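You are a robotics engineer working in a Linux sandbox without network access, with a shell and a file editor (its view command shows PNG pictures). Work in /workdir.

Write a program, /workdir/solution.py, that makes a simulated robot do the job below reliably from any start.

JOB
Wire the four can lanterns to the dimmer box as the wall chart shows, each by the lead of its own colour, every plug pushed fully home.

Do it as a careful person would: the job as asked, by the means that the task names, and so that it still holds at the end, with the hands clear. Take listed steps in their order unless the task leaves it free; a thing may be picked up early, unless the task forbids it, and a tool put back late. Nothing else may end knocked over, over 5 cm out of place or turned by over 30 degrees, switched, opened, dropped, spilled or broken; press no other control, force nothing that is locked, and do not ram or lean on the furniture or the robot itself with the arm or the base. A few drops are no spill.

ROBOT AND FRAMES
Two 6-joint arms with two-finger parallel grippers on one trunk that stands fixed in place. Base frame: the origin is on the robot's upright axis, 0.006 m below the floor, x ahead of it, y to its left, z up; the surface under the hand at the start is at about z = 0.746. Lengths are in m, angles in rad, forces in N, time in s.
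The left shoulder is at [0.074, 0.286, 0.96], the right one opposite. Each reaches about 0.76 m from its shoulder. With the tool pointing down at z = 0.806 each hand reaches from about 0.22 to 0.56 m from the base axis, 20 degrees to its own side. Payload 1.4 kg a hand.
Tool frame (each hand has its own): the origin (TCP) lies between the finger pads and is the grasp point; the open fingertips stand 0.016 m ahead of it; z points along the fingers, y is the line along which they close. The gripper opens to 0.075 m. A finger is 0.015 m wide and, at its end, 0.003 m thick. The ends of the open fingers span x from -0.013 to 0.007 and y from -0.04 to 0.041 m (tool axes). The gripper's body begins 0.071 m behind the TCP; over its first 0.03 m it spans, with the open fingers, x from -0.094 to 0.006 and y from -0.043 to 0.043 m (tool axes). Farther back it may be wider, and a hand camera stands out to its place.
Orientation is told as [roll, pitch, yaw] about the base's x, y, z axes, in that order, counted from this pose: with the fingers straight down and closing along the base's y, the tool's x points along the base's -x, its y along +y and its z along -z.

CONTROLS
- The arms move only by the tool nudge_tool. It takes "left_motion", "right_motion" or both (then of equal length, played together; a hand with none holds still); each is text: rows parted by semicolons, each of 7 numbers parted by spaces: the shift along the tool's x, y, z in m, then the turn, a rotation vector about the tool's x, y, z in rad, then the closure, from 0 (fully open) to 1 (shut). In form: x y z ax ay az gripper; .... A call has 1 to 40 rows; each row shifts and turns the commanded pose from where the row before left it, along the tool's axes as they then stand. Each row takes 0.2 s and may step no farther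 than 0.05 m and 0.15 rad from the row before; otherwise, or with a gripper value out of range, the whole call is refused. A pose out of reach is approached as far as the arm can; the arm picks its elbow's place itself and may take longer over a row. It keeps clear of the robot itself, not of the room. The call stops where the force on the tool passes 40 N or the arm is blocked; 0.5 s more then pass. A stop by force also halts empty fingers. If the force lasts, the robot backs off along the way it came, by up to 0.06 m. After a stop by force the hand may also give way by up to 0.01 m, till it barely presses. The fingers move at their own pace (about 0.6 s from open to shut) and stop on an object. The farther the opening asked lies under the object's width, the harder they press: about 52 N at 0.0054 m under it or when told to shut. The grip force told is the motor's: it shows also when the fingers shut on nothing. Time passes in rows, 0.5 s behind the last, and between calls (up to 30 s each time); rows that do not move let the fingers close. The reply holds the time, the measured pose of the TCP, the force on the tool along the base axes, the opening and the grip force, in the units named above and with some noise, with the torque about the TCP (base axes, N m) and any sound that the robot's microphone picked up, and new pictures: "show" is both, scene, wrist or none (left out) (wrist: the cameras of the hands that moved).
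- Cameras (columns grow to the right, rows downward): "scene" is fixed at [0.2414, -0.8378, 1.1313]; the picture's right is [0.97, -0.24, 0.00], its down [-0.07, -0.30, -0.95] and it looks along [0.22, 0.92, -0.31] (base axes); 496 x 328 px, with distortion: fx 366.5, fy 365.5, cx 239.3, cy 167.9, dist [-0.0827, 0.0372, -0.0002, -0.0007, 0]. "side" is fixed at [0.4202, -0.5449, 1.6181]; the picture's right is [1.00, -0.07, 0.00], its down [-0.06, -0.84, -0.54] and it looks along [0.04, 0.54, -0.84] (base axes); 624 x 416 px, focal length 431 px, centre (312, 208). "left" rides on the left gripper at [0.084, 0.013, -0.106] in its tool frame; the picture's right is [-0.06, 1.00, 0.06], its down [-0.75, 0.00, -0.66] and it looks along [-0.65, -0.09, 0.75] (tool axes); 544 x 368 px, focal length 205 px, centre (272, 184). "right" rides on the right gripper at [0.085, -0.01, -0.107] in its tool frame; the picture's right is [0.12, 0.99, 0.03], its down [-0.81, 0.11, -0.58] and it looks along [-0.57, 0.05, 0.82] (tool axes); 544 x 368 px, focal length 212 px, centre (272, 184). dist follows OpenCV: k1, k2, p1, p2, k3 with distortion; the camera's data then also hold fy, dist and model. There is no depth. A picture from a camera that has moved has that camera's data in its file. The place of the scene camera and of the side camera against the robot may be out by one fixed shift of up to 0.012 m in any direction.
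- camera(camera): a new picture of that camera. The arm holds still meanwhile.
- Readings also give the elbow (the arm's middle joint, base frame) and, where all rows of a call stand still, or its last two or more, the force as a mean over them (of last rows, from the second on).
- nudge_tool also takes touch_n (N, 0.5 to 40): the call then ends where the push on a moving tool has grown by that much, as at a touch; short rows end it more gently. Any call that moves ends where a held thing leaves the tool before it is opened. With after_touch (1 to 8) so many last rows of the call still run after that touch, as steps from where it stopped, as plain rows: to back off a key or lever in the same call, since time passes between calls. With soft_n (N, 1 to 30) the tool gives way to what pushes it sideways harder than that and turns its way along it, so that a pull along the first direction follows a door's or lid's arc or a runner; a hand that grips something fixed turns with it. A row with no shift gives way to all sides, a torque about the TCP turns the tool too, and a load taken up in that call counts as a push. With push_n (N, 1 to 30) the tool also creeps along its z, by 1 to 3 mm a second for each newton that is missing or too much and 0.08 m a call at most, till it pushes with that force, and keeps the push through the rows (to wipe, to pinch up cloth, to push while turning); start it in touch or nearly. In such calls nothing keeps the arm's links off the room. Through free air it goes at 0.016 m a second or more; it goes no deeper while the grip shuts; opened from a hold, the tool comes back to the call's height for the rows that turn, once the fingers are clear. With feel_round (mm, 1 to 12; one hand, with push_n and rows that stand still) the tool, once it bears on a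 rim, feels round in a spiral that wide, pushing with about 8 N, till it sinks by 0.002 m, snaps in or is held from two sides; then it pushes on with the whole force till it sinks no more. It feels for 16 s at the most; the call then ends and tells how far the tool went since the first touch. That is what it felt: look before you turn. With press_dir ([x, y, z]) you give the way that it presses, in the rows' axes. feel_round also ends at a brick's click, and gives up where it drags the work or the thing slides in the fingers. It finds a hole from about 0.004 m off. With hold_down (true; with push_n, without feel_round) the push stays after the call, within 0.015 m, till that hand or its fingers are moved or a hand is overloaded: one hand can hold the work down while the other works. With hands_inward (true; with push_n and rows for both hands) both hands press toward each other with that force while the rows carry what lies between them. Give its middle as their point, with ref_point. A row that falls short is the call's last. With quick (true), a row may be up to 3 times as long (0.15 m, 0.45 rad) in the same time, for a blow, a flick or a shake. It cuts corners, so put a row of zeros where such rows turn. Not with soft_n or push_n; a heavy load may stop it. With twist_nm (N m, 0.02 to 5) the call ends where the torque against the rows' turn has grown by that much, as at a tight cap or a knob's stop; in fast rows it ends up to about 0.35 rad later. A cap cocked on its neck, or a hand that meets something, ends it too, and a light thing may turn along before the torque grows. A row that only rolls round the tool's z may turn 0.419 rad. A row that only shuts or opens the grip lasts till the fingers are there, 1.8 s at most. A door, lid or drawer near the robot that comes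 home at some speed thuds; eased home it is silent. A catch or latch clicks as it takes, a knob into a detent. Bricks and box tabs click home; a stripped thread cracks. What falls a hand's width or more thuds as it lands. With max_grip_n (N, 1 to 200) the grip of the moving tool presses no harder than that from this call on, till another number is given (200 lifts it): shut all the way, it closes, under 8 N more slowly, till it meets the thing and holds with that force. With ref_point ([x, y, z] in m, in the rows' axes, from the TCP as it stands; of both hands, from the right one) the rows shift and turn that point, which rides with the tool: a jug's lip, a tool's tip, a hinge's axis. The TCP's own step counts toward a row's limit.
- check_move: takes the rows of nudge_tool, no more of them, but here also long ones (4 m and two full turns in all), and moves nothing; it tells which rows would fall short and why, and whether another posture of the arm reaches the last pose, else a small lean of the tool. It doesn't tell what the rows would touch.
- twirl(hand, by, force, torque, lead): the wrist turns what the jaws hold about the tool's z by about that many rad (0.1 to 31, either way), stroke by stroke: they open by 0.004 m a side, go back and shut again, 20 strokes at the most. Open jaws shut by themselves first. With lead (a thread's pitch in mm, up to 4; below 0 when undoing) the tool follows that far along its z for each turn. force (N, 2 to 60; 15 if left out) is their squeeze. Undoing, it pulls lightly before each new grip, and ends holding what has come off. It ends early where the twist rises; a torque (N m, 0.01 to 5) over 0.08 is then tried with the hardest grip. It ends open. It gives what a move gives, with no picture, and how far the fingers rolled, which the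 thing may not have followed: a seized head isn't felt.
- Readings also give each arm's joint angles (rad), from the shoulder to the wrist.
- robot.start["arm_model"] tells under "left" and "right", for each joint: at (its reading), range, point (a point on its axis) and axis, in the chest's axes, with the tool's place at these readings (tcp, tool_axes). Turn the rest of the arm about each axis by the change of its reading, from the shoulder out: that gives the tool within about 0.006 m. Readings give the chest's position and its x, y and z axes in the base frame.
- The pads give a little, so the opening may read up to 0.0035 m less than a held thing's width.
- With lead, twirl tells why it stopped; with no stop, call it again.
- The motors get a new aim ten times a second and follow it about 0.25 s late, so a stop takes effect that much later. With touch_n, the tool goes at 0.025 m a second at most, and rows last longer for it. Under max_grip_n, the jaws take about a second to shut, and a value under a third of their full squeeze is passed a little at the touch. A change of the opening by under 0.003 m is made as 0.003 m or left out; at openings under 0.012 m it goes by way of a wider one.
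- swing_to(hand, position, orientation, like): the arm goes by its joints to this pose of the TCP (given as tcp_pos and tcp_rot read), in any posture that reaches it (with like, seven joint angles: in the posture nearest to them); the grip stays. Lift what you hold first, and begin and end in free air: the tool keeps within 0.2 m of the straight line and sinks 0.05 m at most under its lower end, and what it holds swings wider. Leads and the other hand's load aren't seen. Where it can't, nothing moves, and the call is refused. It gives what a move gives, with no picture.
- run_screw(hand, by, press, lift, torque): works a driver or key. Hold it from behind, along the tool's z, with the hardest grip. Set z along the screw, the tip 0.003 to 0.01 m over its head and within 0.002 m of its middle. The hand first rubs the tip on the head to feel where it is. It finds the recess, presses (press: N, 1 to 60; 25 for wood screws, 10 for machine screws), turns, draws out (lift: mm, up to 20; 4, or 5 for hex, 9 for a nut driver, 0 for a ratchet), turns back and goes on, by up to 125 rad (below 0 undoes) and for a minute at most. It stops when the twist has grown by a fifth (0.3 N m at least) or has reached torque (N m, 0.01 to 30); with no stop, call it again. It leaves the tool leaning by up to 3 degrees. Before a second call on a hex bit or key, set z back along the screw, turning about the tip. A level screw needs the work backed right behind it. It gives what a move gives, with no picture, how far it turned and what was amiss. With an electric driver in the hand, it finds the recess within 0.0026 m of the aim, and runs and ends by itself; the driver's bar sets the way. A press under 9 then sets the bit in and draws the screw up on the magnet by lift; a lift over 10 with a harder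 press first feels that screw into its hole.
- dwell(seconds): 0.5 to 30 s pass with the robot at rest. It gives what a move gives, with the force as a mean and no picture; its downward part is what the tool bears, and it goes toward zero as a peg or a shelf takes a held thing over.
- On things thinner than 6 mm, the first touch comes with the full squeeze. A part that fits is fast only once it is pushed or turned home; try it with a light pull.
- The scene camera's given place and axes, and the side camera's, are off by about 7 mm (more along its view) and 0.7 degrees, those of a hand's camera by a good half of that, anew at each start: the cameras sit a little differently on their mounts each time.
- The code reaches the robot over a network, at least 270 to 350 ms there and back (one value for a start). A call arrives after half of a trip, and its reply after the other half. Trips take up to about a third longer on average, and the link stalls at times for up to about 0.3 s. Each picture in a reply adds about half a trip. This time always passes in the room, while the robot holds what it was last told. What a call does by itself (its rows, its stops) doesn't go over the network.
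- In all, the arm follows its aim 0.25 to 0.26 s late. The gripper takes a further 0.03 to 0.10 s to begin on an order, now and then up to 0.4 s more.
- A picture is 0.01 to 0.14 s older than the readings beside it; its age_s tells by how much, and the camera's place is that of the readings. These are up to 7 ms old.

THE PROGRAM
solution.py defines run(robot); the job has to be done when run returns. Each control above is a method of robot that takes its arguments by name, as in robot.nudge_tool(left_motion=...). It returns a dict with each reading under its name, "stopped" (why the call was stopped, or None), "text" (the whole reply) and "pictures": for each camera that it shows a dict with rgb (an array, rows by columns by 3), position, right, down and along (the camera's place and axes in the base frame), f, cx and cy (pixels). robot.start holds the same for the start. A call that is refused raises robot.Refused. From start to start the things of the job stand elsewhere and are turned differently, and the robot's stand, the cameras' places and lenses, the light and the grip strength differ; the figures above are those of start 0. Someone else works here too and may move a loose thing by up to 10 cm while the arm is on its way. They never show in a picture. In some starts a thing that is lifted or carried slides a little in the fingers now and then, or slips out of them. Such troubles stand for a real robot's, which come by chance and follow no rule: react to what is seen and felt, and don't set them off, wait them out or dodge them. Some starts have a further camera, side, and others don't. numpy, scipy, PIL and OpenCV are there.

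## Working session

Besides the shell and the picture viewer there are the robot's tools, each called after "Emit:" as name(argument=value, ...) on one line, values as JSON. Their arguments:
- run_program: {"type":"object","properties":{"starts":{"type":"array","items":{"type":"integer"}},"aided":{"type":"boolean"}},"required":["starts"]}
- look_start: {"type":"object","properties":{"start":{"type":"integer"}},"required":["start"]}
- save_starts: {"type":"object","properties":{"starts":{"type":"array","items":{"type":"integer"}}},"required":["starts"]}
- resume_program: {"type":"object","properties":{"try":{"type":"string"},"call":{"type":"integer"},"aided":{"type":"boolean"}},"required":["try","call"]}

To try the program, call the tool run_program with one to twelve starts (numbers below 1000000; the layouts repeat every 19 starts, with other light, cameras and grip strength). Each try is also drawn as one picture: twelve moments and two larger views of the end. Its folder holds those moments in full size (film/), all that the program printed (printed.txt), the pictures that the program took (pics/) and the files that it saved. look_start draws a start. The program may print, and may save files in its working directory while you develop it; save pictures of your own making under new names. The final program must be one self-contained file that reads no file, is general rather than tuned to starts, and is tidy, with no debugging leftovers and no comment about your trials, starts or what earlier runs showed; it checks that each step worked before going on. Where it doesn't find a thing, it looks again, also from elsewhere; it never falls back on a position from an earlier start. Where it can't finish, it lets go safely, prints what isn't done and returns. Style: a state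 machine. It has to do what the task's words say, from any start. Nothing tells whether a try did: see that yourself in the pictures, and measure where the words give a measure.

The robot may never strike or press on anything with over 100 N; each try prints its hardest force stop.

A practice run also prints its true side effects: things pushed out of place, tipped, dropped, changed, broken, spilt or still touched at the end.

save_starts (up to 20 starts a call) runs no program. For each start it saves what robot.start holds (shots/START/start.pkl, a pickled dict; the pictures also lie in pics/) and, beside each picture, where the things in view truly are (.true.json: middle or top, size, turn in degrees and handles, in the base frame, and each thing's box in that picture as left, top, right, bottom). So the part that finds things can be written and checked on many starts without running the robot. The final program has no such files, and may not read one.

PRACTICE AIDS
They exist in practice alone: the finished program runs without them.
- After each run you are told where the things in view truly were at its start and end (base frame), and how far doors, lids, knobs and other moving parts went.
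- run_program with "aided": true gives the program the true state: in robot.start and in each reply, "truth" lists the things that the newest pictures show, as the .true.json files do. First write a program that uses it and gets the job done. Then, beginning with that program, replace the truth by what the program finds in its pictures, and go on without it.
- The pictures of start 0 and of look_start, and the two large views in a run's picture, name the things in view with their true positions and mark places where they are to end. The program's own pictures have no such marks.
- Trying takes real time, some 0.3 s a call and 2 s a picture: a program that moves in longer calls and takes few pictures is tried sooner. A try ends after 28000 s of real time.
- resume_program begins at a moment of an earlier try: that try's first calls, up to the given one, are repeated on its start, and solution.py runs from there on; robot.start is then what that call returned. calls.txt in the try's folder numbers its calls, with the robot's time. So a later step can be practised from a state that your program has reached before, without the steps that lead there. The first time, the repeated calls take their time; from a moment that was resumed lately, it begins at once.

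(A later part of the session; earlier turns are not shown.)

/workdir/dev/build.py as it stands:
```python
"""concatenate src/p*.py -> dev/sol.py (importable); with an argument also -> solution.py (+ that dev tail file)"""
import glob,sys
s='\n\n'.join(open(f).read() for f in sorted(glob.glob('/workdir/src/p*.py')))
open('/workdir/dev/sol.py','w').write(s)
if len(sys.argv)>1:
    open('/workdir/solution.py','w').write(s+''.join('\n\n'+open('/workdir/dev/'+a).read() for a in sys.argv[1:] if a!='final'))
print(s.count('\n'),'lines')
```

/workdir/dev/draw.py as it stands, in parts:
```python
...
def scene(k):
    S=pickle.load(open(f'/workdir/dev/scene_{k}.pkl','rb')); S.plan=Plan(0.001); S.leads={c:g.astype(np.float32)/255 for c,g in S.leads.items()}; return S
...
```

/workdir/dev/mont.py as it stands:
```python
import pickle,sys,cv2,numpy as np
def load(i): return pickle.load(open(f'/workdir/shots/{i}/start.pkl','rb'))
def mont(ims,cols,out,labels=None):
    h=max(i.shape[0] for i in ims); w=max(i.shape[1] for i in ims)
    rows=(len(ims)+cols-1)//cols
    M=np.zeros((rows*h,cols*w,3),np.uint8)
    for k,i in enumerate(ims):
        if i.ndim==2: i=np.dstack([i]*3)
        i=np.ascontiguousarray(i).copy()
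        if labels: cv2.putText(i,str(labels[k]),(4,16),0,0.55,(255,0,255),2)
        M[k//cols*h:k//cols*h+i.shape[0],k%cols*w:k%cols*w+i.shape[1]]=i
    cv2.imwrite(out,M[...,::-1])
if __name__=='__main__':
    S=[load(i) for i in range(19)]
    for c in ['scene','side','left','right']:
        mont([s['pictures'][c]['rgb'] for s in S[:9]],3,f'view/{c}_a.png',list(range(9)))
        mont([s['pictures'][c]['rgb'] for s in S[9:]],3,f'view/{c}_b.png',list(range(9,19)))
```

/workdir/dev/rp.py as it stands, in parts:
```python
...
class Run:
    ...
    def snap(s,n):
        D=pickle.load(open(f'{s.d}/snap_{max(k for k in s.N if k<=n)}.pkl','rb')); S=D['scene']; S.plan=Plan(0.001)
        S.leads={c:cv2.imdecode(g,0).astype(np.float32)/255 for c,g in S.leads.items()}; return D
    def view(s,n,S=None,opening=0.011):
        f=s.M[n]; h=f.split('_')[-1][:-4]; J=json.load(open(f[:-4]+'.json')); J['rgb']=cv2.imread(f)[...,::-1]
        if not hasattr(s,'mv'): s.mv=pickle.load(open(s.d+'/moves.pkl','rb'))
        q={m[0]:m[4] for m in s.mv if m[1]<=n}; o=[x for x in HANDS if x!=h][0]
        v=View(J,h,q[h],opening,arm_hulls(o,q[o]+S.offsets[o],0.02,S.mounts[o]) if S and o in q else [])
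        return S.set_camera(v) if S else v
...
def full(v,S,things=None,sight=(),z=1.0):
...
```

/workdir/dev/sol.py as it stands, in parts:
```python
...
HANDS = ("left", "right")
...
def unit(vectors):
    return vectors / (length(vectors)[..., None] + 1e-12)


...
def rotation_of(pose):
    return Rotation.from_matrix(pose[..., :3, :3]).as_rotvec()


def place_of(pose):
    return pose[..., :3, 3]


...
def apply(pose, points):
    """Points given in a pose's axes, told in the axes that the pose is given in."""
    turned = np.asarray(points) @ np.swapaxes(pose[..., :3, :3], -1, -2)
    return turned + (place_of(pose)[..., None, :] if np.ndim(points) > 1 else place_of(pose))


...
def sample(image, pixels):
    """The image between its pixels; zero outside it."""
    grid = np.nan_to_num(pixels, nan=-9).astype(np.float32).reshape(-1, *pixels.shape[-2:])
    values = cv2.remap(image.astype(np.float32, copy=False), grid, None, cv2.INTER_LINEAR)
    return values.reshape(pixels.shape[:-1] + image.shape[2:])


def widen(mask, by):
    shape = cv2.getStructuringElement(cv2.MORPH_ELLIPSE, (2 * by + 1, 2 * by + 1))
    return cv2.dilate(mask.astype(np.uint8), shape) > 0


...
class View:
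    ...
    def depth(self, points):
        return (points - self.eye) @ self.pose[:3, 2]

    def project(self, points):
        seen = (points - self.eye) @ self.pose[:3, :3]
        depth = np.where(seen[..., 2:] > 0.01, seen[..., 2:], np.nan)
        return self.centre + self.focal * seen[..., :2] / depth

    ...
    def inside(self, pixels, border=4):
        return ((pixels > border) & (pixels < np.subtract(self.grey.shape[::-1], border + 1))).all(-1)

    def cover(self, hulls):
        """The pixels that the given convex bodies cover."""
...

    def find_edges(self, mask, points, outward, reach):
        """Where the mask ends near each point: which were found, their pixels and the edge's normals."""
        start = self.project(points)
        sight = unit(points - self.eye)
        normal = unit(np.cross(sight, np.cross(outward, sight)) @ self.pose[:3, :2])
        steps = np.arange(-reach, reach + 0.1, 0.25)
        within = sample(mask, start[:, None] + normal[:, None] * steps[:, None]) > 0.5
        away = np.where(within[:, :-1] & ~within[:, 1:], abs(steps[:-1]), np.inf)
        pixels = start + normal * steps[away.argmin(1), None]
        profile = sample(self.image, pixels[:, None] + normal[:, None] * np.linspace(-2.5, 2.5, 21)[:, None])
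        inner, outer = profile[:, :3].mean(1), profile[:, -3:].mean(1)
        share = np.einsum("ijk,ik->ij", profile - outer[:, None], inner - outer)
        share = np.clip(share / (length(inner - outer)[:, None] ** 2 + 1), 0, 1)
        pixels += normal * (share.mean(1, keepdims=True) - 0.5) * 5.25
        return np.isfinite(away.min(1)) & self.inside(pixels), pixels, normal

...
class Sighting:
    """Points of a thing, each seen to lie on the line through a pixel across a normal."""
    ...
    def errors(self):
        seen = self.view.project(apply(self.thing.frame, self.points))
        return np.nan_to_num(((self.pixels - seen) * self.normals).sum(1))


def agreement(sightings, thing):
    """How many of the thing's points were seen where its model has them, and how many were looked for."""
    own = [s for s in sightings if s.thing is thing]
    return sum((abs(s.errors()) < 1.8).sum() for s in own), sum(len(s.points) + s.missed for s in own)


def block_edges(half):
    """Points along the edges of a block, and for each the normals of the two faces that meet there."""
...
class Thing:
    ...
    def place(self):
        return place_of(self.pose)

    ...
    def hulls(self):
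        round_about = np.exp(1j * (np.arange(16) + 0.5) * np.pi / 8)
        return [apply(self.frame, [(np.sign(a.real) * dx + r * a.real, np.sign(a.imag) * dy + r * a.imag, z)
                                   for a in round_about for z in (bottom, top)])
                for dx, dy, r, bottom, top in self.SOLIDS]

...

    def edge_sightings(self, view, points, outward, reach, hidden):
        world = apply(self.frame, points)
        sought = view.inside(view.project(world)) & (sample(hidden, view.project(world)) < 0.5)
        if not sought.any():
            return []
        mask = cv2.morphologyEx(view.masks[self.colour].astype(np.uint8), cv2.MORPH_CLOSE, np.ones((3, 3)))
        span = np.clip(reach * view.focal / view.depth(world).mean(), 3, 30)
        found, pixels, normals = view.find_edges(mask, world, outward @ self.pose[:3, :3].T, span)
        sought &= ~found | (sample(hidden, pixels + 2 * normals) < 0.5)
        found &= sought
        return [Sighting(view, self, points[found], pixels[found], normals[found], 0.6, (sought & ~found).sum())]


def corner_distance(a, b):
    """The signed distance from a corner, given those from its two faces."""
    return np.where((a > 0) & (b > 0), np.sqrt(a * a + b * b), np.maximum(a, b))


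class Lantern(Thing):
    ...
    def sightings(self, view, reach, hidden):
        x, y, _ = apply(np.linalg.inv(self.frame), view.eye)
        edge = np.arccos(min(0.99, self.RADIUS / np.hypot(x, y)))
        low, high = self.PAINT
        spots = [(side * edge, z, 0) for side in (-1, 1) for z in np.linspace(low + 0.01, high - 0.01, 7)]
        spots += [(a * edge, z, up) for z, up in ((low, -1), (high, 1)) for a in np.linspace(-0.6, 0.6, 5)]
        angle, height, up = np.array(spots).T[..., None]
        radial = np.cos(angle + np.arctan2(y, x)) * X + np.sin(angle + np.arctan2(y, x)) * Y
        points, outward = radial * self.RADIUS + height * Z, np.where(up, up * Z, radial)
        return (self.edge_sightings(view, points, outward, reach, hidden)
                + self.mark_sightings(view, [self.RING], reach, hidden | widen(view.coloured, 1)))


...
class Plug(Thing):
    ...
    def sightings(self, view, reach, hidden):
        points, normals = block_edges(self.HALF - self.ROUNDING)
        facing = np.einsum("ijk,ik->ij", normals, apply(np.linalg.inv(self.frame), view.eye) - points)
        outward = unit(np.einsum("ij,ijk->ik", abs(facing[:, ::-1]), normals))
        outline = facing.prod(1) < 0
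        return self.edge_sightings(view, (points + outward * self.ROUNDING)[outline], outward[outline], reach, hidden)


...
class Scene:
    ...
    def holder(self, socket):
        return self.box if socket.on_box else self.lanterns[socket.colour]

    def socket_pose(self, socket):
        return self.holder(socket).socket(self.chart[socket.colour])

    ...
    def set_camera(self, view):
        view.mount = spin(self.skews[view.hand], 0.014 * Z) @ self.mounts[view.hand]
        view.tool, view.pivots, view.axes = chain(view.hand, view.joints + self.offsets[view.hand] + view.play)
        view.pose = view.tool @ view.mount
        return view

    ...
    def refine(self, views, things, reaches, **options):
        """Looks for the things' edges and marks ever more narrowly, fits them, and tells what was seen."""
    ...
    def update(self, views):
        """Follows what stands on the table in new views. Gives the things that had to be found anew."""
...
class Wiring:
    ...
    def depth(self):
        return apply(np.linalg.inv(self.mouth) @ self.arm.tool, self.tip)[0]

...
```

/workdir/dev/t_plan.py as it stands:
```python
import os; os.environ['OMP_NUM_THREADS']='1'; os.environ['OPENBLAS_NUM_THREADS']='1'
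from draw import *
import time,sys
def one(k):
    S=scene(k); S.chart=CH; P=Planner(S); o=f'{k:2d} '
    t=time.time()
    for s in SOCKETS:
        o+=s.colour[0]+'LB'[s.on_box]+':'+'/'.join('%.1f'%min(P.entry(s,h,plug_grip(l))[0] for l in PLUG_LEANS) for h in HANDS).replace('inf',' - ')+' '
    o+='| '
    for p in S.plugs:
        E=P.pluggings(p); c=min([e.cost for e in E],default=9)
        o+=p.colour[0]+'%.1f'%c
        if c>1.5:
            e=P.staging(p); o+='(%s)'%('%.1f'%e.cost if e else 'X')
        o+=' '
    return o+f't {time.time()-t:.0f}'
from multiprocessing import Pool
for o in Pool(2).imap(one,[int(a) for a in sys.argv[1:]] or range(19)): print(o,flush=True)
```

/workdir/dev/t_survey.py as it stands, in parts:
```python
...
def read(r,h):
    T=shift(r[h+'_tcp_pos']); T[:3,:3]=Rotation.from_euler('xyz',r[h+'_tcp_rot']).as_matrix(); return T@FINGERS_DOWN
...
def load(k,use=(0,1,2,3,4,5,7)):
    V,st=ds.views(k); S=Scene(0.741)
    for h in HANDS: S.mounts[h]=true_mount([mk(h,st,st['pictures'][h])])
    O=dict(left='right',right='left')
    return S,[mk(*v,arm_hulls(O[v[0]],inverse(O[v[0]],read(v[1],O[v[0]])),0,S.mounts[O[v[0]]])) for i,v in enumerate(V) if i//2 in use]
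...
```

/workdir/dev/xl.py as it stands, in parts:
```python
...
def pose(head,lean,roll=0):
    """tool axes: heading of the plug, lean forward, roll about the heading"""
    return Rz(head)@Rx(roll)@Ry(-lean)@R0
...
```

View /workdir/view/a.png

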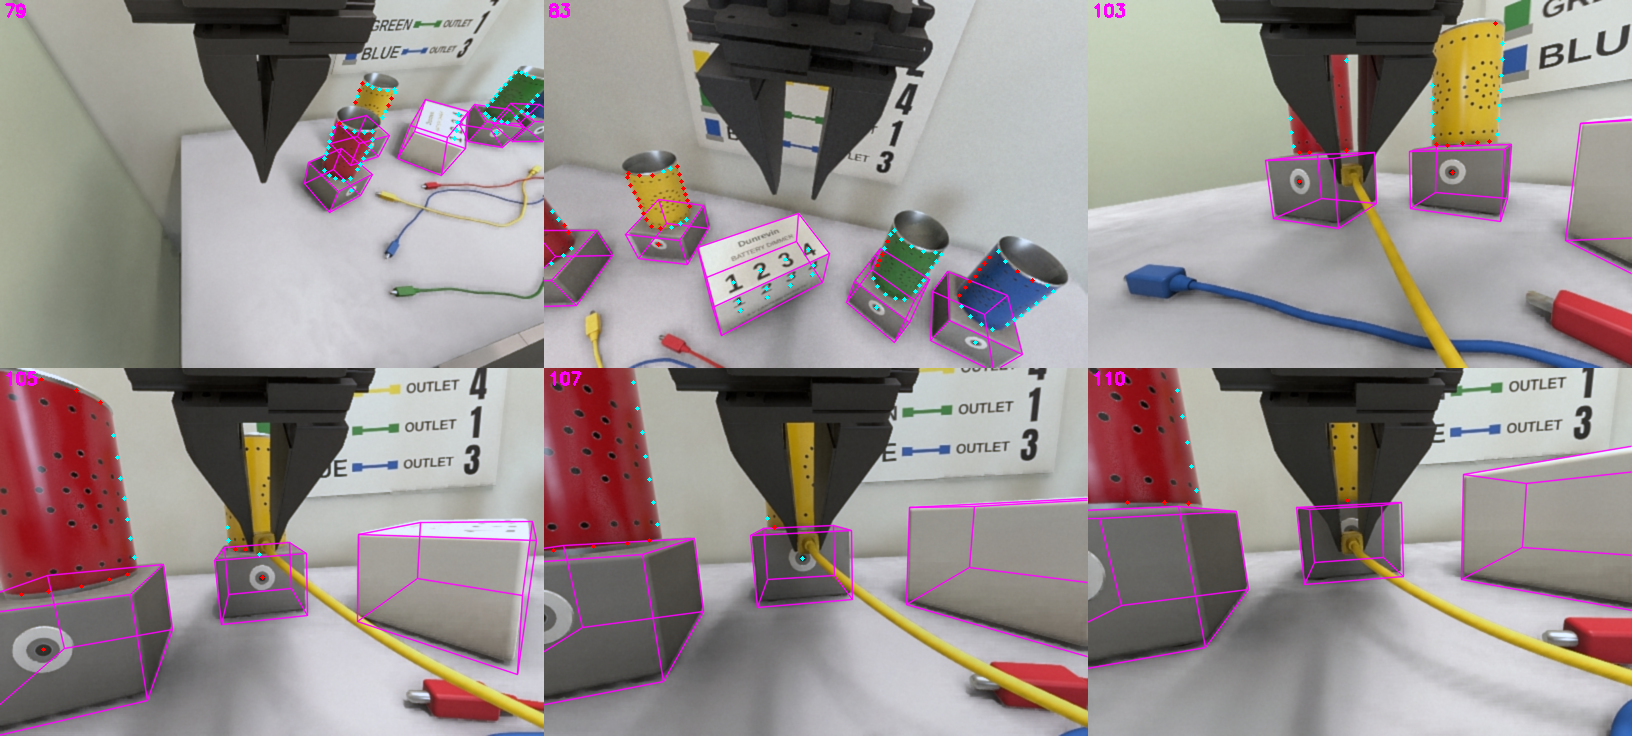

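```bash
cd /workdir/dev && cat > t2.py <<'E'
from rp import *
ims=[]
for run,n in (('025_start14',110),('025_start14',59),('025_start15',101)):
    R=Run(run); S=R.snap(n)['scene']; v=R.view(n,S); print(S.scale,S.table,{h:(S.offsets[h]*1000).round() for h in HANDS},{h:(place_of(S.mounts[h])*1000) for h in HANDS},v.hand,place_of(R.view(n).mount)*1000)
    im=full(v,S,z=3); ims.append(im[330:760,560:1060])
mont(ims,3,'../view/a.png',[0,1,2])
E
python3 t2.py
```

```text
1.0323454697438976 0.7433433472014479 {'left': array([-17., -10.,  17.,  19.,  -6.,  32.]), 'right': array([ 21.,  -9.,   6., -15.,   6., -13.])} {'left': array([  88. ,    8.6, -102. ]), 'right': array([  84.1,  -13.5, -110.7])} left [  83.    11.  -109.1]
1.0323454697438976 0.7433433472014479 {'left': array([-17., -10.,  17.,  19.,  -6.,  32.]), 'right': array([ 21.,  -9.,   6., -15.,   6., -13.])} {'left': array([  88. ,    8.6, -102. ]), 'right': array([  84.1,  -13.5, -110.7])} right [  82.6  -14.6 -108.6]
0.9817814960935998 0.7337089334742721 {'left': array([  4.,  -5.,   6.,  45., -15.,  47.]), 'right': array([ 8., -2.,  7., 68., 48., -5.])} {'left': array([  90.4,    5.8, -117.4]), 'right': array([ 84.5,   0.7, -96.4])} left [  85.3    2.4 -110.3]
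```

View /workdir/view/a.png

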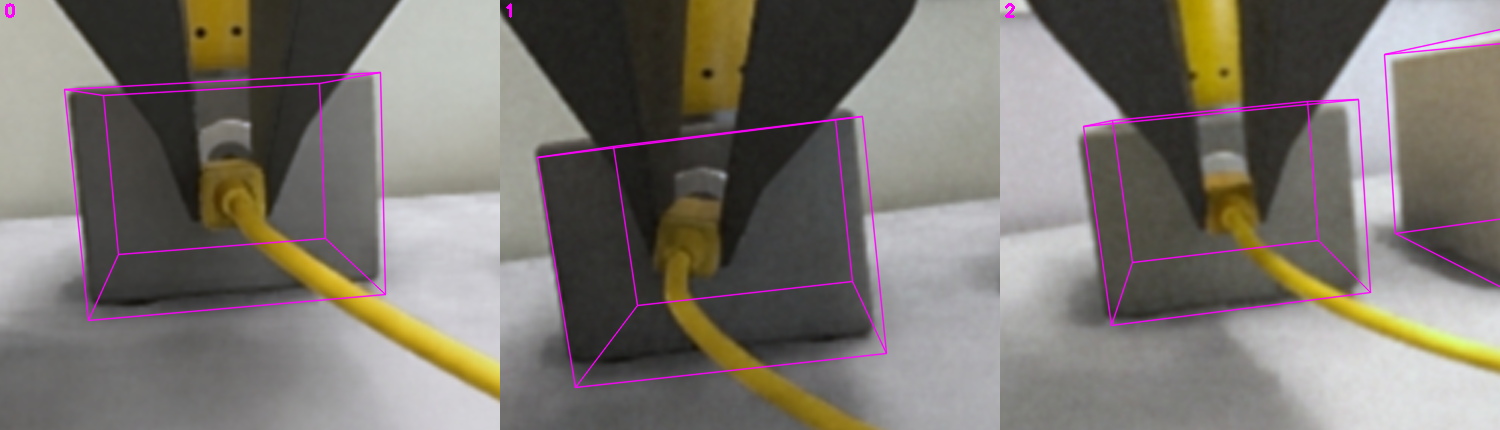

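```bash
cd /workdir/dev && cat t_survey.py ds.py | cut -c1-260
```

```text
import os; os.environ['OMP_NUM_THREADS']='1'; os.environ['OPENBLAS_NUM_THREADS']='1'
from sol import *
import ds,sys,time,pickle
np.set_printoptions(precision=1,suppress=True,linewidth=200)
def read(r,h):
    T=shift(r[h+'_tcp_pos']); T[:3,:3]=Rotation.from_euler('xyz',r[h+'_tcp_rot']).as_matrix(); return T@FINGERS_DOWN
def mk(h,r,c,o=[]): return View(c,h,inverse(h,read(r,h)),r[h+'_width'],o)
def load(k,use=(0,1,2,3,4,5,7)):
    V,st=ds.views(k); S=Scene(0.741)
    for h in HANDS: S.mounts[h]=true_mount([mk(h,st,st['pictures'][h])])
    O=dict(left='right',right='left')
    return S,[mk(*v,arm_hulls(O[v[0]],inverse(O[v[0]],read(v[1],O[v[0]])),0,S.mounts[O[v[0]]])) for i,v in enumerate(V) if i//2 in use]
def report(k,S):
    T=ds.truth(k); E=[];A=[];P=[];B=[]
    for t in S.standing:
        n='dimmer box' if t is S.box else t.colour+' can lantern'
        if n in T: E.append(t.place[:2]-T[n]['centre'][:2]); A.append(np.degrees(wrap(t.heading-np.radians(T[n]['yaw']+90))))
    for p in S.plugs:
        t=min(T[p.colour+' plug'],key=lambda t:length(p.place-t['centre'])); P.append(length((p.place-t['centre'])[:2]-np.mean(E,0))); B.append(np.degrees(wrap(p.heading-t['head'])))
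    return f"{k} tab {1000*(S.table-T['blue can lantern']['foot_top_z'][0]):.1f} s {S.scale/(T['blue can lantern']['size'][2]/.167):.3f} shift {np.mean(E,0)*1000} dev {length(E-np.mean(E,0)).max()*1000:.1f} yaw {np.array(A)} plugs {len(P)} {max(P)*1000:.1f} {m
def one(k):
    S,views=load(k); t=time.time(); ok=S.survey(views)
    if not ok: return f'{k} failed'
    o=report(k,S)+f' t {time.time()-t:.0f} '+str([t.colour for t in S.update(views[:4])])+str([agreement(S.refine(views[:4],S.standing,(.004,)),t) for t in S.standing]).replace('np.int64','')
    S.last=None; S.plan=None; S.leads={c:np.uint8(g*255) for c,g in S.leads.items()}; pickle.dump(S,open(f'scene_{k}.pkl','wb')); return o
if __name__=='__main__':
    from multiprocessing import Pool
    cv2.setNumThreads(1)
    for o in Pool(2).imap(one,[int(a) for a in sys.argv[1:]] or range(19)): print(o,flush=True)
"""survey dataset"""
import pickle,glob,numpy as np,os,json
def folder(k): return glob.glob(f'/workdir/runs/02[23]_start{190+k}')[0]
def views(k):
    L=pickle.load(open(folder(k)+'/log.pkl','rb'))
    return [(e[0],e[2],e[3]['pictures'][e[0]]) for e in L if e[1]=='look'],L[-1][2]
def truth(k):
    f=f'/workdir/dev/truth_{k}.json'
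    if os.path.exists(f): return json.load(open(f))
    L=pickle.load(open(folder(k)+'/log.pkl','rb')); T={}
    for e in L:
        if e[1]=='look':
            for t in e[3]['truth']:
                if 'plug' in t['name']:
                    P=T.setdefault(t['name'],[])
                    if all(np.linalg.norm(np.subtract(t['centre'],p['centre']))>.03 for p in P): P.append(t)
                else: T.setdefault(t['name'],t)
    for c in ('red','yellow','green','blue'):
        for t in T[c+' plug']:
            p=np.array(t['centre']); q=min([np.array(x) for x in T[c+' lead']['corners']],key=lambda q:abs(np.linalg.norm(q-p)-.021))
            t['head']=float(np.arctan2(*(p-q)[[1,0]]))
    json.dump(T,open(f,'w')); return T
```

```bash
cd /workdir && cat > dev/ed.py <<'E'
"""ed(file, old, new): exact single replacement in a source part"""
import glob
def ed(f,old,new,n=1):
    p=glob.glob('/workdir/src/'+f+'*')[0] if f[0]=='p' else '/workdir/dev/'+f
    s=open(p).read(); assert s.count(old)>=1 and (n==0 or s.count(old)==n),(f,s.count(old),old[:60]); open(p,'w').write(s.replace(old,new))
def between(f,a,b,new):
    """replace from the start of a up to (not including) b; b=None: to the end"""
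    p=glob.glob('/workdir/src/'+f+'*')[0] if f[0]=='p' else '/workdir/dev/'+f
    s=open(p).read(); assert s.count(a)==1,(f,s.count(a),a); i=s.index(a); j=s.index(b,i+1) if b else len(s); open(p,'w').write(s[:i]+new+s[j:])
E
cd dev && cp -r ../src ../src_old && python3 - <<'E'
from ed import *
between('p2','    def find_edges(','        steps = np.arange(-reach','''    def edge_normals(self, points, outward):
        sight = unit(points - self.eye)
        return unit(np.cross(sight, np.cross(outward, sight)) @ self.pose[:3, :2])

    def find_dark_edges(self, start, normal, reach):
        """Where a dark face ends near each pixel, along its normal: which were found, and their pixels."""
        steps = np.arange(-reach - 1, reach + 1.1, 0.25)
        lines = start[:, None] + normal[:, None] * steps[:, None]
        light = np.mean([sample(self.grey, lines + normal[:, None, ::-1] * (by, -by)) for by in (-1.5, 0, 1.5)], 0)
        rise, steps = light[:, 8:] - light[:, :-8], steps[4:-4]
        peaks = rise == ndimage.maximum_filter(rise, (1, 3), mode="constant", cval=255)
        score = peaks * rise / (light[:, 8:] + 30) * (1 - 0.5 * (steps / reach) ** 2)
        return score.max(1) > 0.09, start + normal * steps[score.argmax(1), None]

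    def find_colour_edges(self, colour, start, normal, reach):
        """Where a colour ends near each pixel, along its normal: which were found, and their pixels."""
        mask = cv2.morphologyEx(self.masks[colour].astype(np.uint8), cv2.MORPH_CLOSE, np.ones((3, 3)))
''')
ed('p2','np.isfinite(away.min(1)) & self.inside(pixels), pixels, normal','np.isfinite(away.min(1)), pixels')
between('p3','    def edge_sightings(','def corner_distance','''    def edge_sightings(self, view, points, outward, reach, hidden, dark=False):
        world = apply(self.frame, points)
        start, normals = view.project(world), view.edge_normals(world, outward @ self.pose[:3, :3].T)
        sought = view.inside(start) & (sample(hidden, start) < 0.5)
        if not sought.any():
            return []
        span = np.clip(reach * view.focal / view.depth(world).mean(), 3, 30)
        found, pixels = (view.find_dark_edges(start, normals, span) if dark
                         else view.find_colour_edges(self.colour, start, normals, span))
        sought &= ~found | (sample(hidden, pixels + 2 * normals) < 0.5) & view.inside(pixels)
        found &= sought
        missed = 0 if dark else (sought & ~found).sum()
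        return [Sighting(view, self, points[found], pixels[found], normals[found], 0.6, missed)]

    def outline(self, view, half, rounding, middle=0):
        """Points on the outline of a block with rounded edges, and the way outward at each."""
        points, normals = block_edges(half - rounding)
        facing = np.einsum("ijk,ik->ij", normals, apply(np.linalg.inv(self.frame), view.eye) - middle - points)
        outward, seen = unit(np.einsum("ij,ijk->ik", abs(facing[:, ::-1]), normals)), facing.prod(1) < 0
        return (middle + points + outward * rounding)[seen], outward[seen]


''')
ed('p3','''        return (self.edge_sightings(view, points, outward, reach, hidden)
''','''        base, out = self.outline(view, self.BASE, 0.002, 0.032 * Z)
        upper, covered = base[:, 2] > 0.015, hidden | widen(view.coloured | view.cover(self.hulls()[1:]), 2)
        return (self.edge_sightings(view, points, outward, reach, hidden)
                + self.edge_sightings(view, base[upper], out[upper], reach, covered, dark=True)
''')
ed('p3','''0.1637)
''','''0.1637)
    BASE = np.array([0.041, 0.041, 0.029])
''')
between('p3','        points, normals = block_edges(self.HALF - self.ROUNDING)',None,'''        return self.edge_sightings(view, *self.outline(view, self.HALF, self.ROUNDING), reach, hidden)
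''')
E
python3 build.py; cat > t2.py <<'E'
from t_survey import *
from draw import scene
def one(k):
    _,views=load(k); S=scene(k)
    for v in views: S.set_camera(v)
    sg=S.refine(views,S.standing,(.005,.003)); out=[]
    for s in sg:
        if isinstance(s.thing,Lantern) and s.noise>.5 and len(s.points) and s.points[:,2].max()<.062:
            d=s.view.depth(apply(s.thing.frame,s.points)); e=s.errors()
            out+=[(p[2]>.057,x,x*y/s.view.focal*1000,y) for p,x,y in zip(s.points,e,d)]
    return np.array(out)
from multiprocessing import Pool
for k,o in enumerate(Pool(2).imap(one,range(0,19,2))):
    print(k*2,[f'n {m.sum()} px med {np.median(o[m,1]):.2f} mad {1.48*np.median(abs(o[m,1]-np.median(o[m,1]))):.2f} out {(abs(o[m,1])>1.8).mean():.2f} mm {np.median(o[m,2]):.2f}' for m in (o[:,0]==0,o[:,0]==1)])
E
python3 t2.py
```

```text
1465 lines
0 ['n 194 px med 0.01 mad 0.32 out 0.01 mm 0.02', 'n 95 px med 0.02 mad 0.36 out 0.00 mm 0.03']
2 ['n 201 px med -0.01 mad 0.25 out 0.01 mm -0.01', 'n 92 px med 0.01 mad 0.30 out 0.02 mm 0.02']
4 ['n 192 px med -0.00 mad 0.29 out 0.00 mm -0.00', 'n 85 px med -0.01 mad 0.27 out 0.01 mm -0.02']
6 ['n 198 px med -0.02 mad 0.33 out 0.00 mm -0.05', 'n 102 px med -0.01 mad 0.29 out 0.01 mm -0.01']
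8 ['n 134 px med 0.09 mad 0.29 out 0.00 mm 0.18', 'n 55 px med 0.01 mad 0.29 out 0.02 mm 0.02']
10 ['n 182 px med 0.01 mad 0.31 out 0.00 mm 0.02', 'n 104 px med -0.00 mad 0.29 out 0.00 mm -0.01']
12 ['n 190 px med -0.00 mad 0.28 out 0.00 mm 0.00', 'n 78 px med 0.06 mad 0.34 out 0.03 mm 0.10']
14 ['n 159 px med -0.01 mad 0.29 out 0.02 mm -0.01', 'n 85 px med 0.03 mad 0.29 out 0.01 mm 0.05']
16 ['n 181 px med -0.03 mad 0.30 out 0.00 mm -0.06', 'n 71 px med 0.02 mad 0.32 out 0.01 mm 0.03']
18 ['n 143 px med 0.01 mad 0.28 out 0.01 mm 0.02', 'n 82 px med -0.02 mad 0.30 out 0.01 mm -0.05']
```

```bash
cd /workdir/dev && cat > t2.py <<'E'
from rp import *
R0=Run('025_start14'); R=Run('026_start14'); D=R0.snap(103); S=D['scene']; R.mv=[m for m in pickle.load(open(R0.d+'/moves.pkl','rb')) if m[1]<=103]+pickle.load(open(R.d+'/moves.pkl','rb'))
s=D['errand'].socket; tip=apply(D['held'],Plug.TIP*S.scale*X); print(sorted(R.M))
for n in sorted(R.M)[:7]:
    v=R.view(n,S); S.update([v]); h=S.holder(s)
    print(n,h.place*1000,np.degrees(h.heading).round(1),v.play*1000,apply(np.linalg.inv(S.socket_pose(s))@v.tool,tip)*1000,agreement(S.refine([v],S.standing,(.003,)),h))
D=R0.snap(95); S=D['scene']; p=[p for p in S.plugs if p.colour=='yellow' and p.place[1]>0][0]; print(p.place*1000)
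v=R0.view(98,S,.032); S.update([v]); print(v.play*1000); p.known=p.pose; sg=S.refine([v],[p],(.008,.004,.002)); print(p.place*1000,v.play*1000,np.degrees(rotation_of(p.pose)))
im=full(v,S,[p],sg,z=4); cv2.imwrite('../view/a.png',im[650:1200,800:1400,::-1])
E
python3 t2.py
```

```text
[103, 105, 107, 110, 114, 116, 118, 120, 122, 124, 126, 128, 130]
103 [571.6 111.2 743.4] 8.4 [ 0.3  3.9  1.5 -1.8 -3.2  1.2] [-93.6  52.1  13.1] (np.int64(29), np.int64(29))
105 [573.1 112.2 743.4] 8.4 [ 0.9  2.9  1.7 -0.4 -0.8  0.6] [-36.8   1.8  42.1] (np.int64(18), np.int64(19))
107 [573.7 112.3 743.2] 8.7 [ 0.4  1.6  1.  -0.2  0.4  0. ] [-22.6  -1.1  19.5] (np.int64(15), np.int64(15))
110 [574.8 112.5 743.3] 8.8 [-0.5  1.4  0.1 -1.2  0.8 -0.1] [-16.8   3.5  -3.7] (np.int64(7), np.int64(7))
114 [574.8 112.8 743.3] 8.8 [-0.3  1.6  0.1 -1.   0.7 -0.3] [-12.9   0.   -0.3] (np.int64(6), np.int64(6))
116 [574.5 112.8 743.3] 8.8 [-0.5  1.3  0.5 -0.2  0.9 -0.7] [-0.5  0.4 -0.1] (np.int64(6), np.int64(6))
118 [573.5 112.5 743.9] 8.9 [-0.3  1.3  0.3 -0.1  1.  -0.7] [-2.   5.2 -7.1] (np.int64(7), np.int64(7))
[416.2 117.  749.5]
[-0.2  3.2  0.4 -2.6 -2.2  1.5]
[418.7 120.3 749.4] [ 1.4  0.5  0.2 -0.1 -1.1  0.2] [ 0.1 -0.1 50.7]
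```

View /workdir/view/a.png

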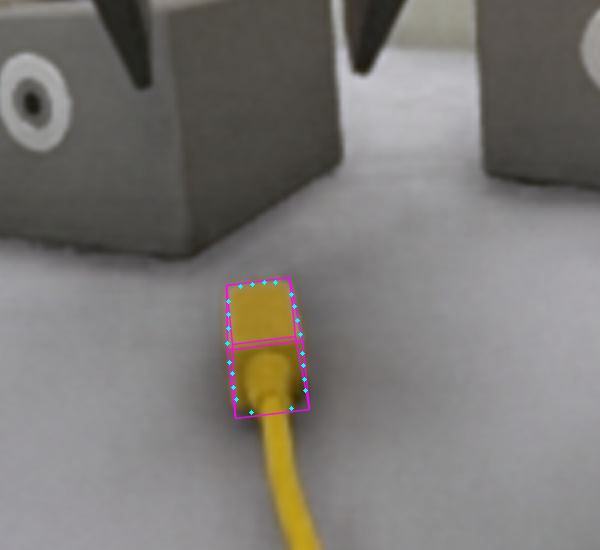

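```bash
cd /workdir/dev && python3 t_survey.py | cut -c1-150 && python3 draw.py && python3 t_plan.py
```

```text
0 tab 1.0 s 0.992 shift [-0.1 13.7] dev 9.4 yaw [1.5 2.1 1.7 1.2 1.2] plugs 8 11.7 3 t 10 [][((80), (83)), ((71), (71)), ((89), (89)), ((83), (83)), (
1 tab 0.5 s 1.004 shift [-5.3 -0.6] dev 0.9 yaw [-0.3 -0.3  0.1 -0.6 -0.4] plugs 8 1.2 3 t 11 [][((41), (41)), ((74), (75)), ((75), (77)), ((60), (60)
2 tab -0.1 s 1.001 shift [-10.   11.8] dev 8.6 yaw [1.5 1.5 1.9 1.3 0.9] plugs 8 10.9 2 t 10 [][((67), (68)), ((99), (99)), ((90), (90)), ((100), (101
3 tab 3.1 s 0.985 shift [-7.7  4. ] dev 4.0 yaw [ 0.6  0.9  0.2 -0.   0.5] plugs 8 4.2 3 t 10 [][((84), (85)), ((128), (129)), ((89), (92)), ((64), (6
4 tab -0.3 s 0.996 shift [7.4 7.6] dev 5.1 yaw [1.1 1.1 1.  1.3 1. ] plugs 8 6.6 4 t 10 [][((74), (74)), ((83), (83)), ((81), (81)), ((57), (59)), ((7
5 tab -3.5 s 1.003 shift [ 6.1 27.6] dev 12.5 yaw [2.4 2.4 2.6 2.2 3.2] plugs 8 17.8 4 t 10 [][((84), (84)), ((69), (72)), ((81), (81)), ((93), (94)),
6 tab -1.2 s 0.997 shift [2.4 1.7] dev 3.3 yaw [ 0.   0.1  0.4  0.2 -0.1] plugs 8 3.4 2 t 10 [][((73), (73)), ((82), (82)), ((73), (73)), ((51), (51))
7 tab 0.9 s 1.003 shift [-5.6 -0.6] dev 1.1 yaw [ 0.6 -0.4 -0.4  0.2 -0.6] plugs 8 2.4 3 t 10 [][((55), (55)), ((86), (86)), ((67), (68)), ((77), (80)
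8 tab -0.1 s 0.995 shift [  1.8 -15.2] dev 10.0 yaw [-1.7 -2.4 -1.6 -2.2 -1.7] plugs 8 9.3 3 t 10 [][((79), (83)), ((82), (82)), ((59), (60)), ((60), 
9 tab 3.7 s 0.989 shift [-4.4  4.2] dev 3.4 yaw [ 0.2 -0.4  0.2  0.7  0.4] plugs 8 5.5 3 t 10 [][((95), (98)), ((76), (78)), ((68), (70)), ((74), (75)
10 tab -1.0 s 0.996 shift [21.   5.6] dev 2.9 yaw [ 1.  -0.1  0.5  0.2] plugs 8 3.5 4 t 10 [][((57), (57)), ((80), (80)), ((70), (76)), ((122), (123))
11 tab 0.3 s 1.001 shift [-7.9 13.1] dev 9.1 yaw [1.4 1.6 1.2 2.3 1.2] plugs 8 11.6 4 t 10 [][((80), (80)), ((87), (87)), ((66), (66)), ((60), (63)), 
12 tab -0.5 s 1.011 shift [ -2.2 -21.6] dev 8.3 yaw [-2.2 -2.1 -1.5 -1.1 -2.3] plugs 8 14.4 4 t 10 [][((78), (78)), ((94), (94)), ((91), (93)), ((63),
13 tab 2.8 s 0.990 shift [-5.4  2.1] dev 3.1 yaw [ 0.6  0.6  0.9  0.7 -0.3] plugs 8 3.7 2 t 10 [][((96), (98)), ((96), (97)), ((75), (78)), ((51), (53
14 tab 1.4 s 0.997 shift [-3.3  7.1] dev 6.0 yaw [0.7 0.1 1.  0.8 0.8] plugs 8 8.4 3 t 9 [][((73), (74)), ((99), (101)), ((79), (79)), ((55), (56)), (
15 tab 1.2 s 0.997 shift [-14.6  -5.7] dev 3.3 yaw [-1.2 -0.8 -0.7 -0.6 -0.4] plugs 8 5.2 2 t 9 [][((71), (72)), ((87), (88)), ((57), (59)), ((56), (5
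16 tab -0.4 s 1.005 shift [  0.4 -11.4] dev 8.2 yaw [-2.2 -1.7 -1.3 -1.  -1.2] plugs 8 10.8 4 t 9 [][((72), (72)), ((100), (101)), ((85), (86)), ((66)
17 tab 4.7 s 0.992 shift [  8.9 -11.2] dev 7.6 yaw [ -1.5  -1.2  -1.4 178.3  -1.3] plugs 8 9.3 3 t 9 [][((57), (57)), ((88), (88)), ((93), (95)), ((52
18 tab -1.0 s 0.990 shift [ 0.2 -6.7] dev 2.4 yaw [-0.8 -0.7 -1.4 -1.  -0.8] plugs 8 5.8 4 t 8 [][((53), (53)), ((82), (82)), ((77), (77)), ((90), (92
 0 rL:0.3/0.3 rB:0.3/0.3 yL:0.3/0.3 yB:0.4/0.3 gL: - /0.3 gB:0.3/0.3 bL: - /0.3 bB:0.3/0.3 | r0.4 r0.4 y0.5 y0.5 g0.6 g0.6 b9.0(0.7) b9.0(0.8) t 1
 1 rL: - / -  rB:0.3/0.3 yL:0.3/0.4 yB:0.3/0.3 gL: - /0.3 gB:0.3/0.4 bL: - /0.3 bB:0.3/0.3 | r9.0(0.6) r9.0(0.6) y2.7(X) y9.0(0.6) g0.7 g0.7 b0.5 b9.0(0.6) t 1
 2 rL:0.3/ -  rB:0.4/0.6 yL:0.3/0.3 yB:0.3/0.4 gL: - / -  gB:0.7/0.7 bL:0.3/0.3 bB:0.3/0.5 | r0.8 r0.5 y0.5 y0.7 g9.0(1.3) g0.8 b0.6 b9.0(0.7) t 1
 3 rL:0.4/0.8 rB:0.4/0.4 yL:0.4/0.4 yB:0.5/0.4 gL: - /0.4 gB:0.4/0.4 bL: - /0.4 bB:0.4/0.4 | r9.0(1.4) r0.7 y0.9 y0.7 g9.0(X) g0.8 b2.3(2.4) b1.2 t 1
 4 rL:0.3/0.7 rB:0.3/0.3 yL: - / -  yB:0.3/0.3 gL: - /0.3 gB:0.3/0.3 bL: - /0.3 bB:0.3/0.3 | r0.7 r9.0(0.6) y0.7 y9.0(X) g0.7 g9.0(0.6) b9.0(0.5) b9.0(0.8) t 1
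 5 rL: - / -  rB:0.3/0.3 yL:0.3/0.3 yB:0.3/0.3 gL: - / -  gB:0.3/0.3 bL: - /0.3 bB:0.3/0.3 | r0.7 r0.5 y0.8 y0.5 g0.6 g0.6 b9.0(0.7) b9.0(0.9) t 1
 6 rL:0.2/ -  rB: - /0.7 yL:0.2/0.4 yB: - / -  gL: - /0.3 gB:1.1/0.3 bL: - /0.2 bB: - / -  | r1.0 r9.0(0.7) y9.0(0.6) y1.0 g0.6 g9.0(0.8) b0.9 b9.0(0.7) t 1
 7 rL: - / -  rB:0.4/0.4 yL:0.4/0.5 yB:0.4/0.4 gL: - / -  gB:0.4/0.4 bL: - /0.4 bB:0.4/0.4 | r0.8 r2.7(3.0) y3.0(2.7) y0.6 g0.8 g0.6 b0.6 b0.6 t 1
 8 rL:0.5/0.5 rB:0.9/0.4 yL:0.4/0.5 yB: - /0.4 gL: - /0.4 gB:0.8/0.4 bL: - /0.4 bB:0.9/0.4 | r1.0 r9.0(0.8) y9.0(2.5) y0.7 g1.0 g0.7 b9.0(1.0) b0.7 t 1
 9 rL:0.3/0.3 rB:0.3/0.3 yL:0.7/0.7 yB:0.3/0.3 gL:0.3/0.3 gB:0.3/0.3 bL: - /0.3 bB:0.3/0.3 | r0.6 r0.8 y0.6 y9.0(0.6) g9.0(0.6) g0.5 b9.0(0.6) b0.7 t 1
10 rL: - / -  rB:0.2/0.2 yL:0.2/0.6 yB:0.2/0.2 gL: - / -  gB:0.2/0.2 bL: - /0.2 bB:0.2/0.2 | r0.5 r9.0(0.5) y9.0(0.5) y9.0(0.6) g0.6 g1.2 b0.7 b0.4 t 1
11 rL:0.3/ -  rB:0.3/0.3 yL: - / -  yB:0.3/0.3 gL:0.3/0.3 gB:0.3/0.3 bL: - /0.3 bB:0.3/0.3 | r0.7 r0.5 y9.0(2.2) y9.0(0.5) g0.6 g0.6 b0.5 b0.8 t 1
12 rL:0.5/ -  rB:0.6/0.2 yL:0.2/0.2 yB: - / -  gL: - /0.2 gB:0.4/0.2 bL: - /0.4 bB: - /0.3 | r0.6 r0.5 y9.0(0.6) y0.4 g9.0(0.8) g0.6 b9.0(0.7) b9.0(0.5) t 1
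13 rL:0.2/0.4 rB:0.2/0.2 yL:0.2/0.2 yB:0.2/0.2 gL:0.2/0.2 gB:0.3/0.3 bL: - /0.2 bB:0.2/0.2 | r9.0(0.5) r9.0(0.6) y0.8 y0.4 g9.0(0.5) g0.5 b2.2(2.2) b0.5 t 2
14 rL:0.2/0.2 rB:0.5/0.2 yL:0.2/0.3 yB: - /0.3 gL:0.5/0.2 gB:0.5/0.2 bL: - /0.2 bB:0.6/0.2 | r9.0(0.6) r3.8(3.3) y0.5 y0.4 g0.6 g0.7 b0.6 b0.6 t 1
15 rL:0.3/0.5 rB:0.3/0.3 yL:0.3/0.4 yB:0.3/0.3 gL:0.5/0.3 gB:0.3/0.3 bL: - /0.5 bB:0.3/0.3 | r0.7 r0.6 y0.5 y0.5 g9.0(X) g9.0(0.5) b0.7 b9.0(0.9) t 1
16 rL:0.2/ -  rB:0.2/0.2 yL:0.2/0.4 yB:0.5/0.5 gL:0.2/0.2 gB:0.2/0.2 bL: - /0.2 bB:0.2/0.2 | r9.0(0.6) r0.5 y0.7 y9.0(0.7) g0.7 g0.4 b9.0(X) b9.0(0.6) t 1
17 rL:0.4/ -  rB:0.5/0.4 yL:0.4/0.4 yB: - / -  gL:0.4/0.4 gB:0.5/0.4 bL: - / -  bB:0.7/0.4 | r0.7 r0.6 y0.9 y0.5 g0.6 g0.7 b9.0(1.0) b9.0(X) t 1
18 rL: - / -  rB:0.4/0.4 yL:0.4/0.4 yB:0.4/0.4 gL: - / -  gB:0.4/0.4 bL: - /0.4 bB:0.4/0.4 | r0.8 r0.5 y9.0(1.2) y9.0(X) g0.7 g0.8 b0.5 b9.0(0.6) t 1
```

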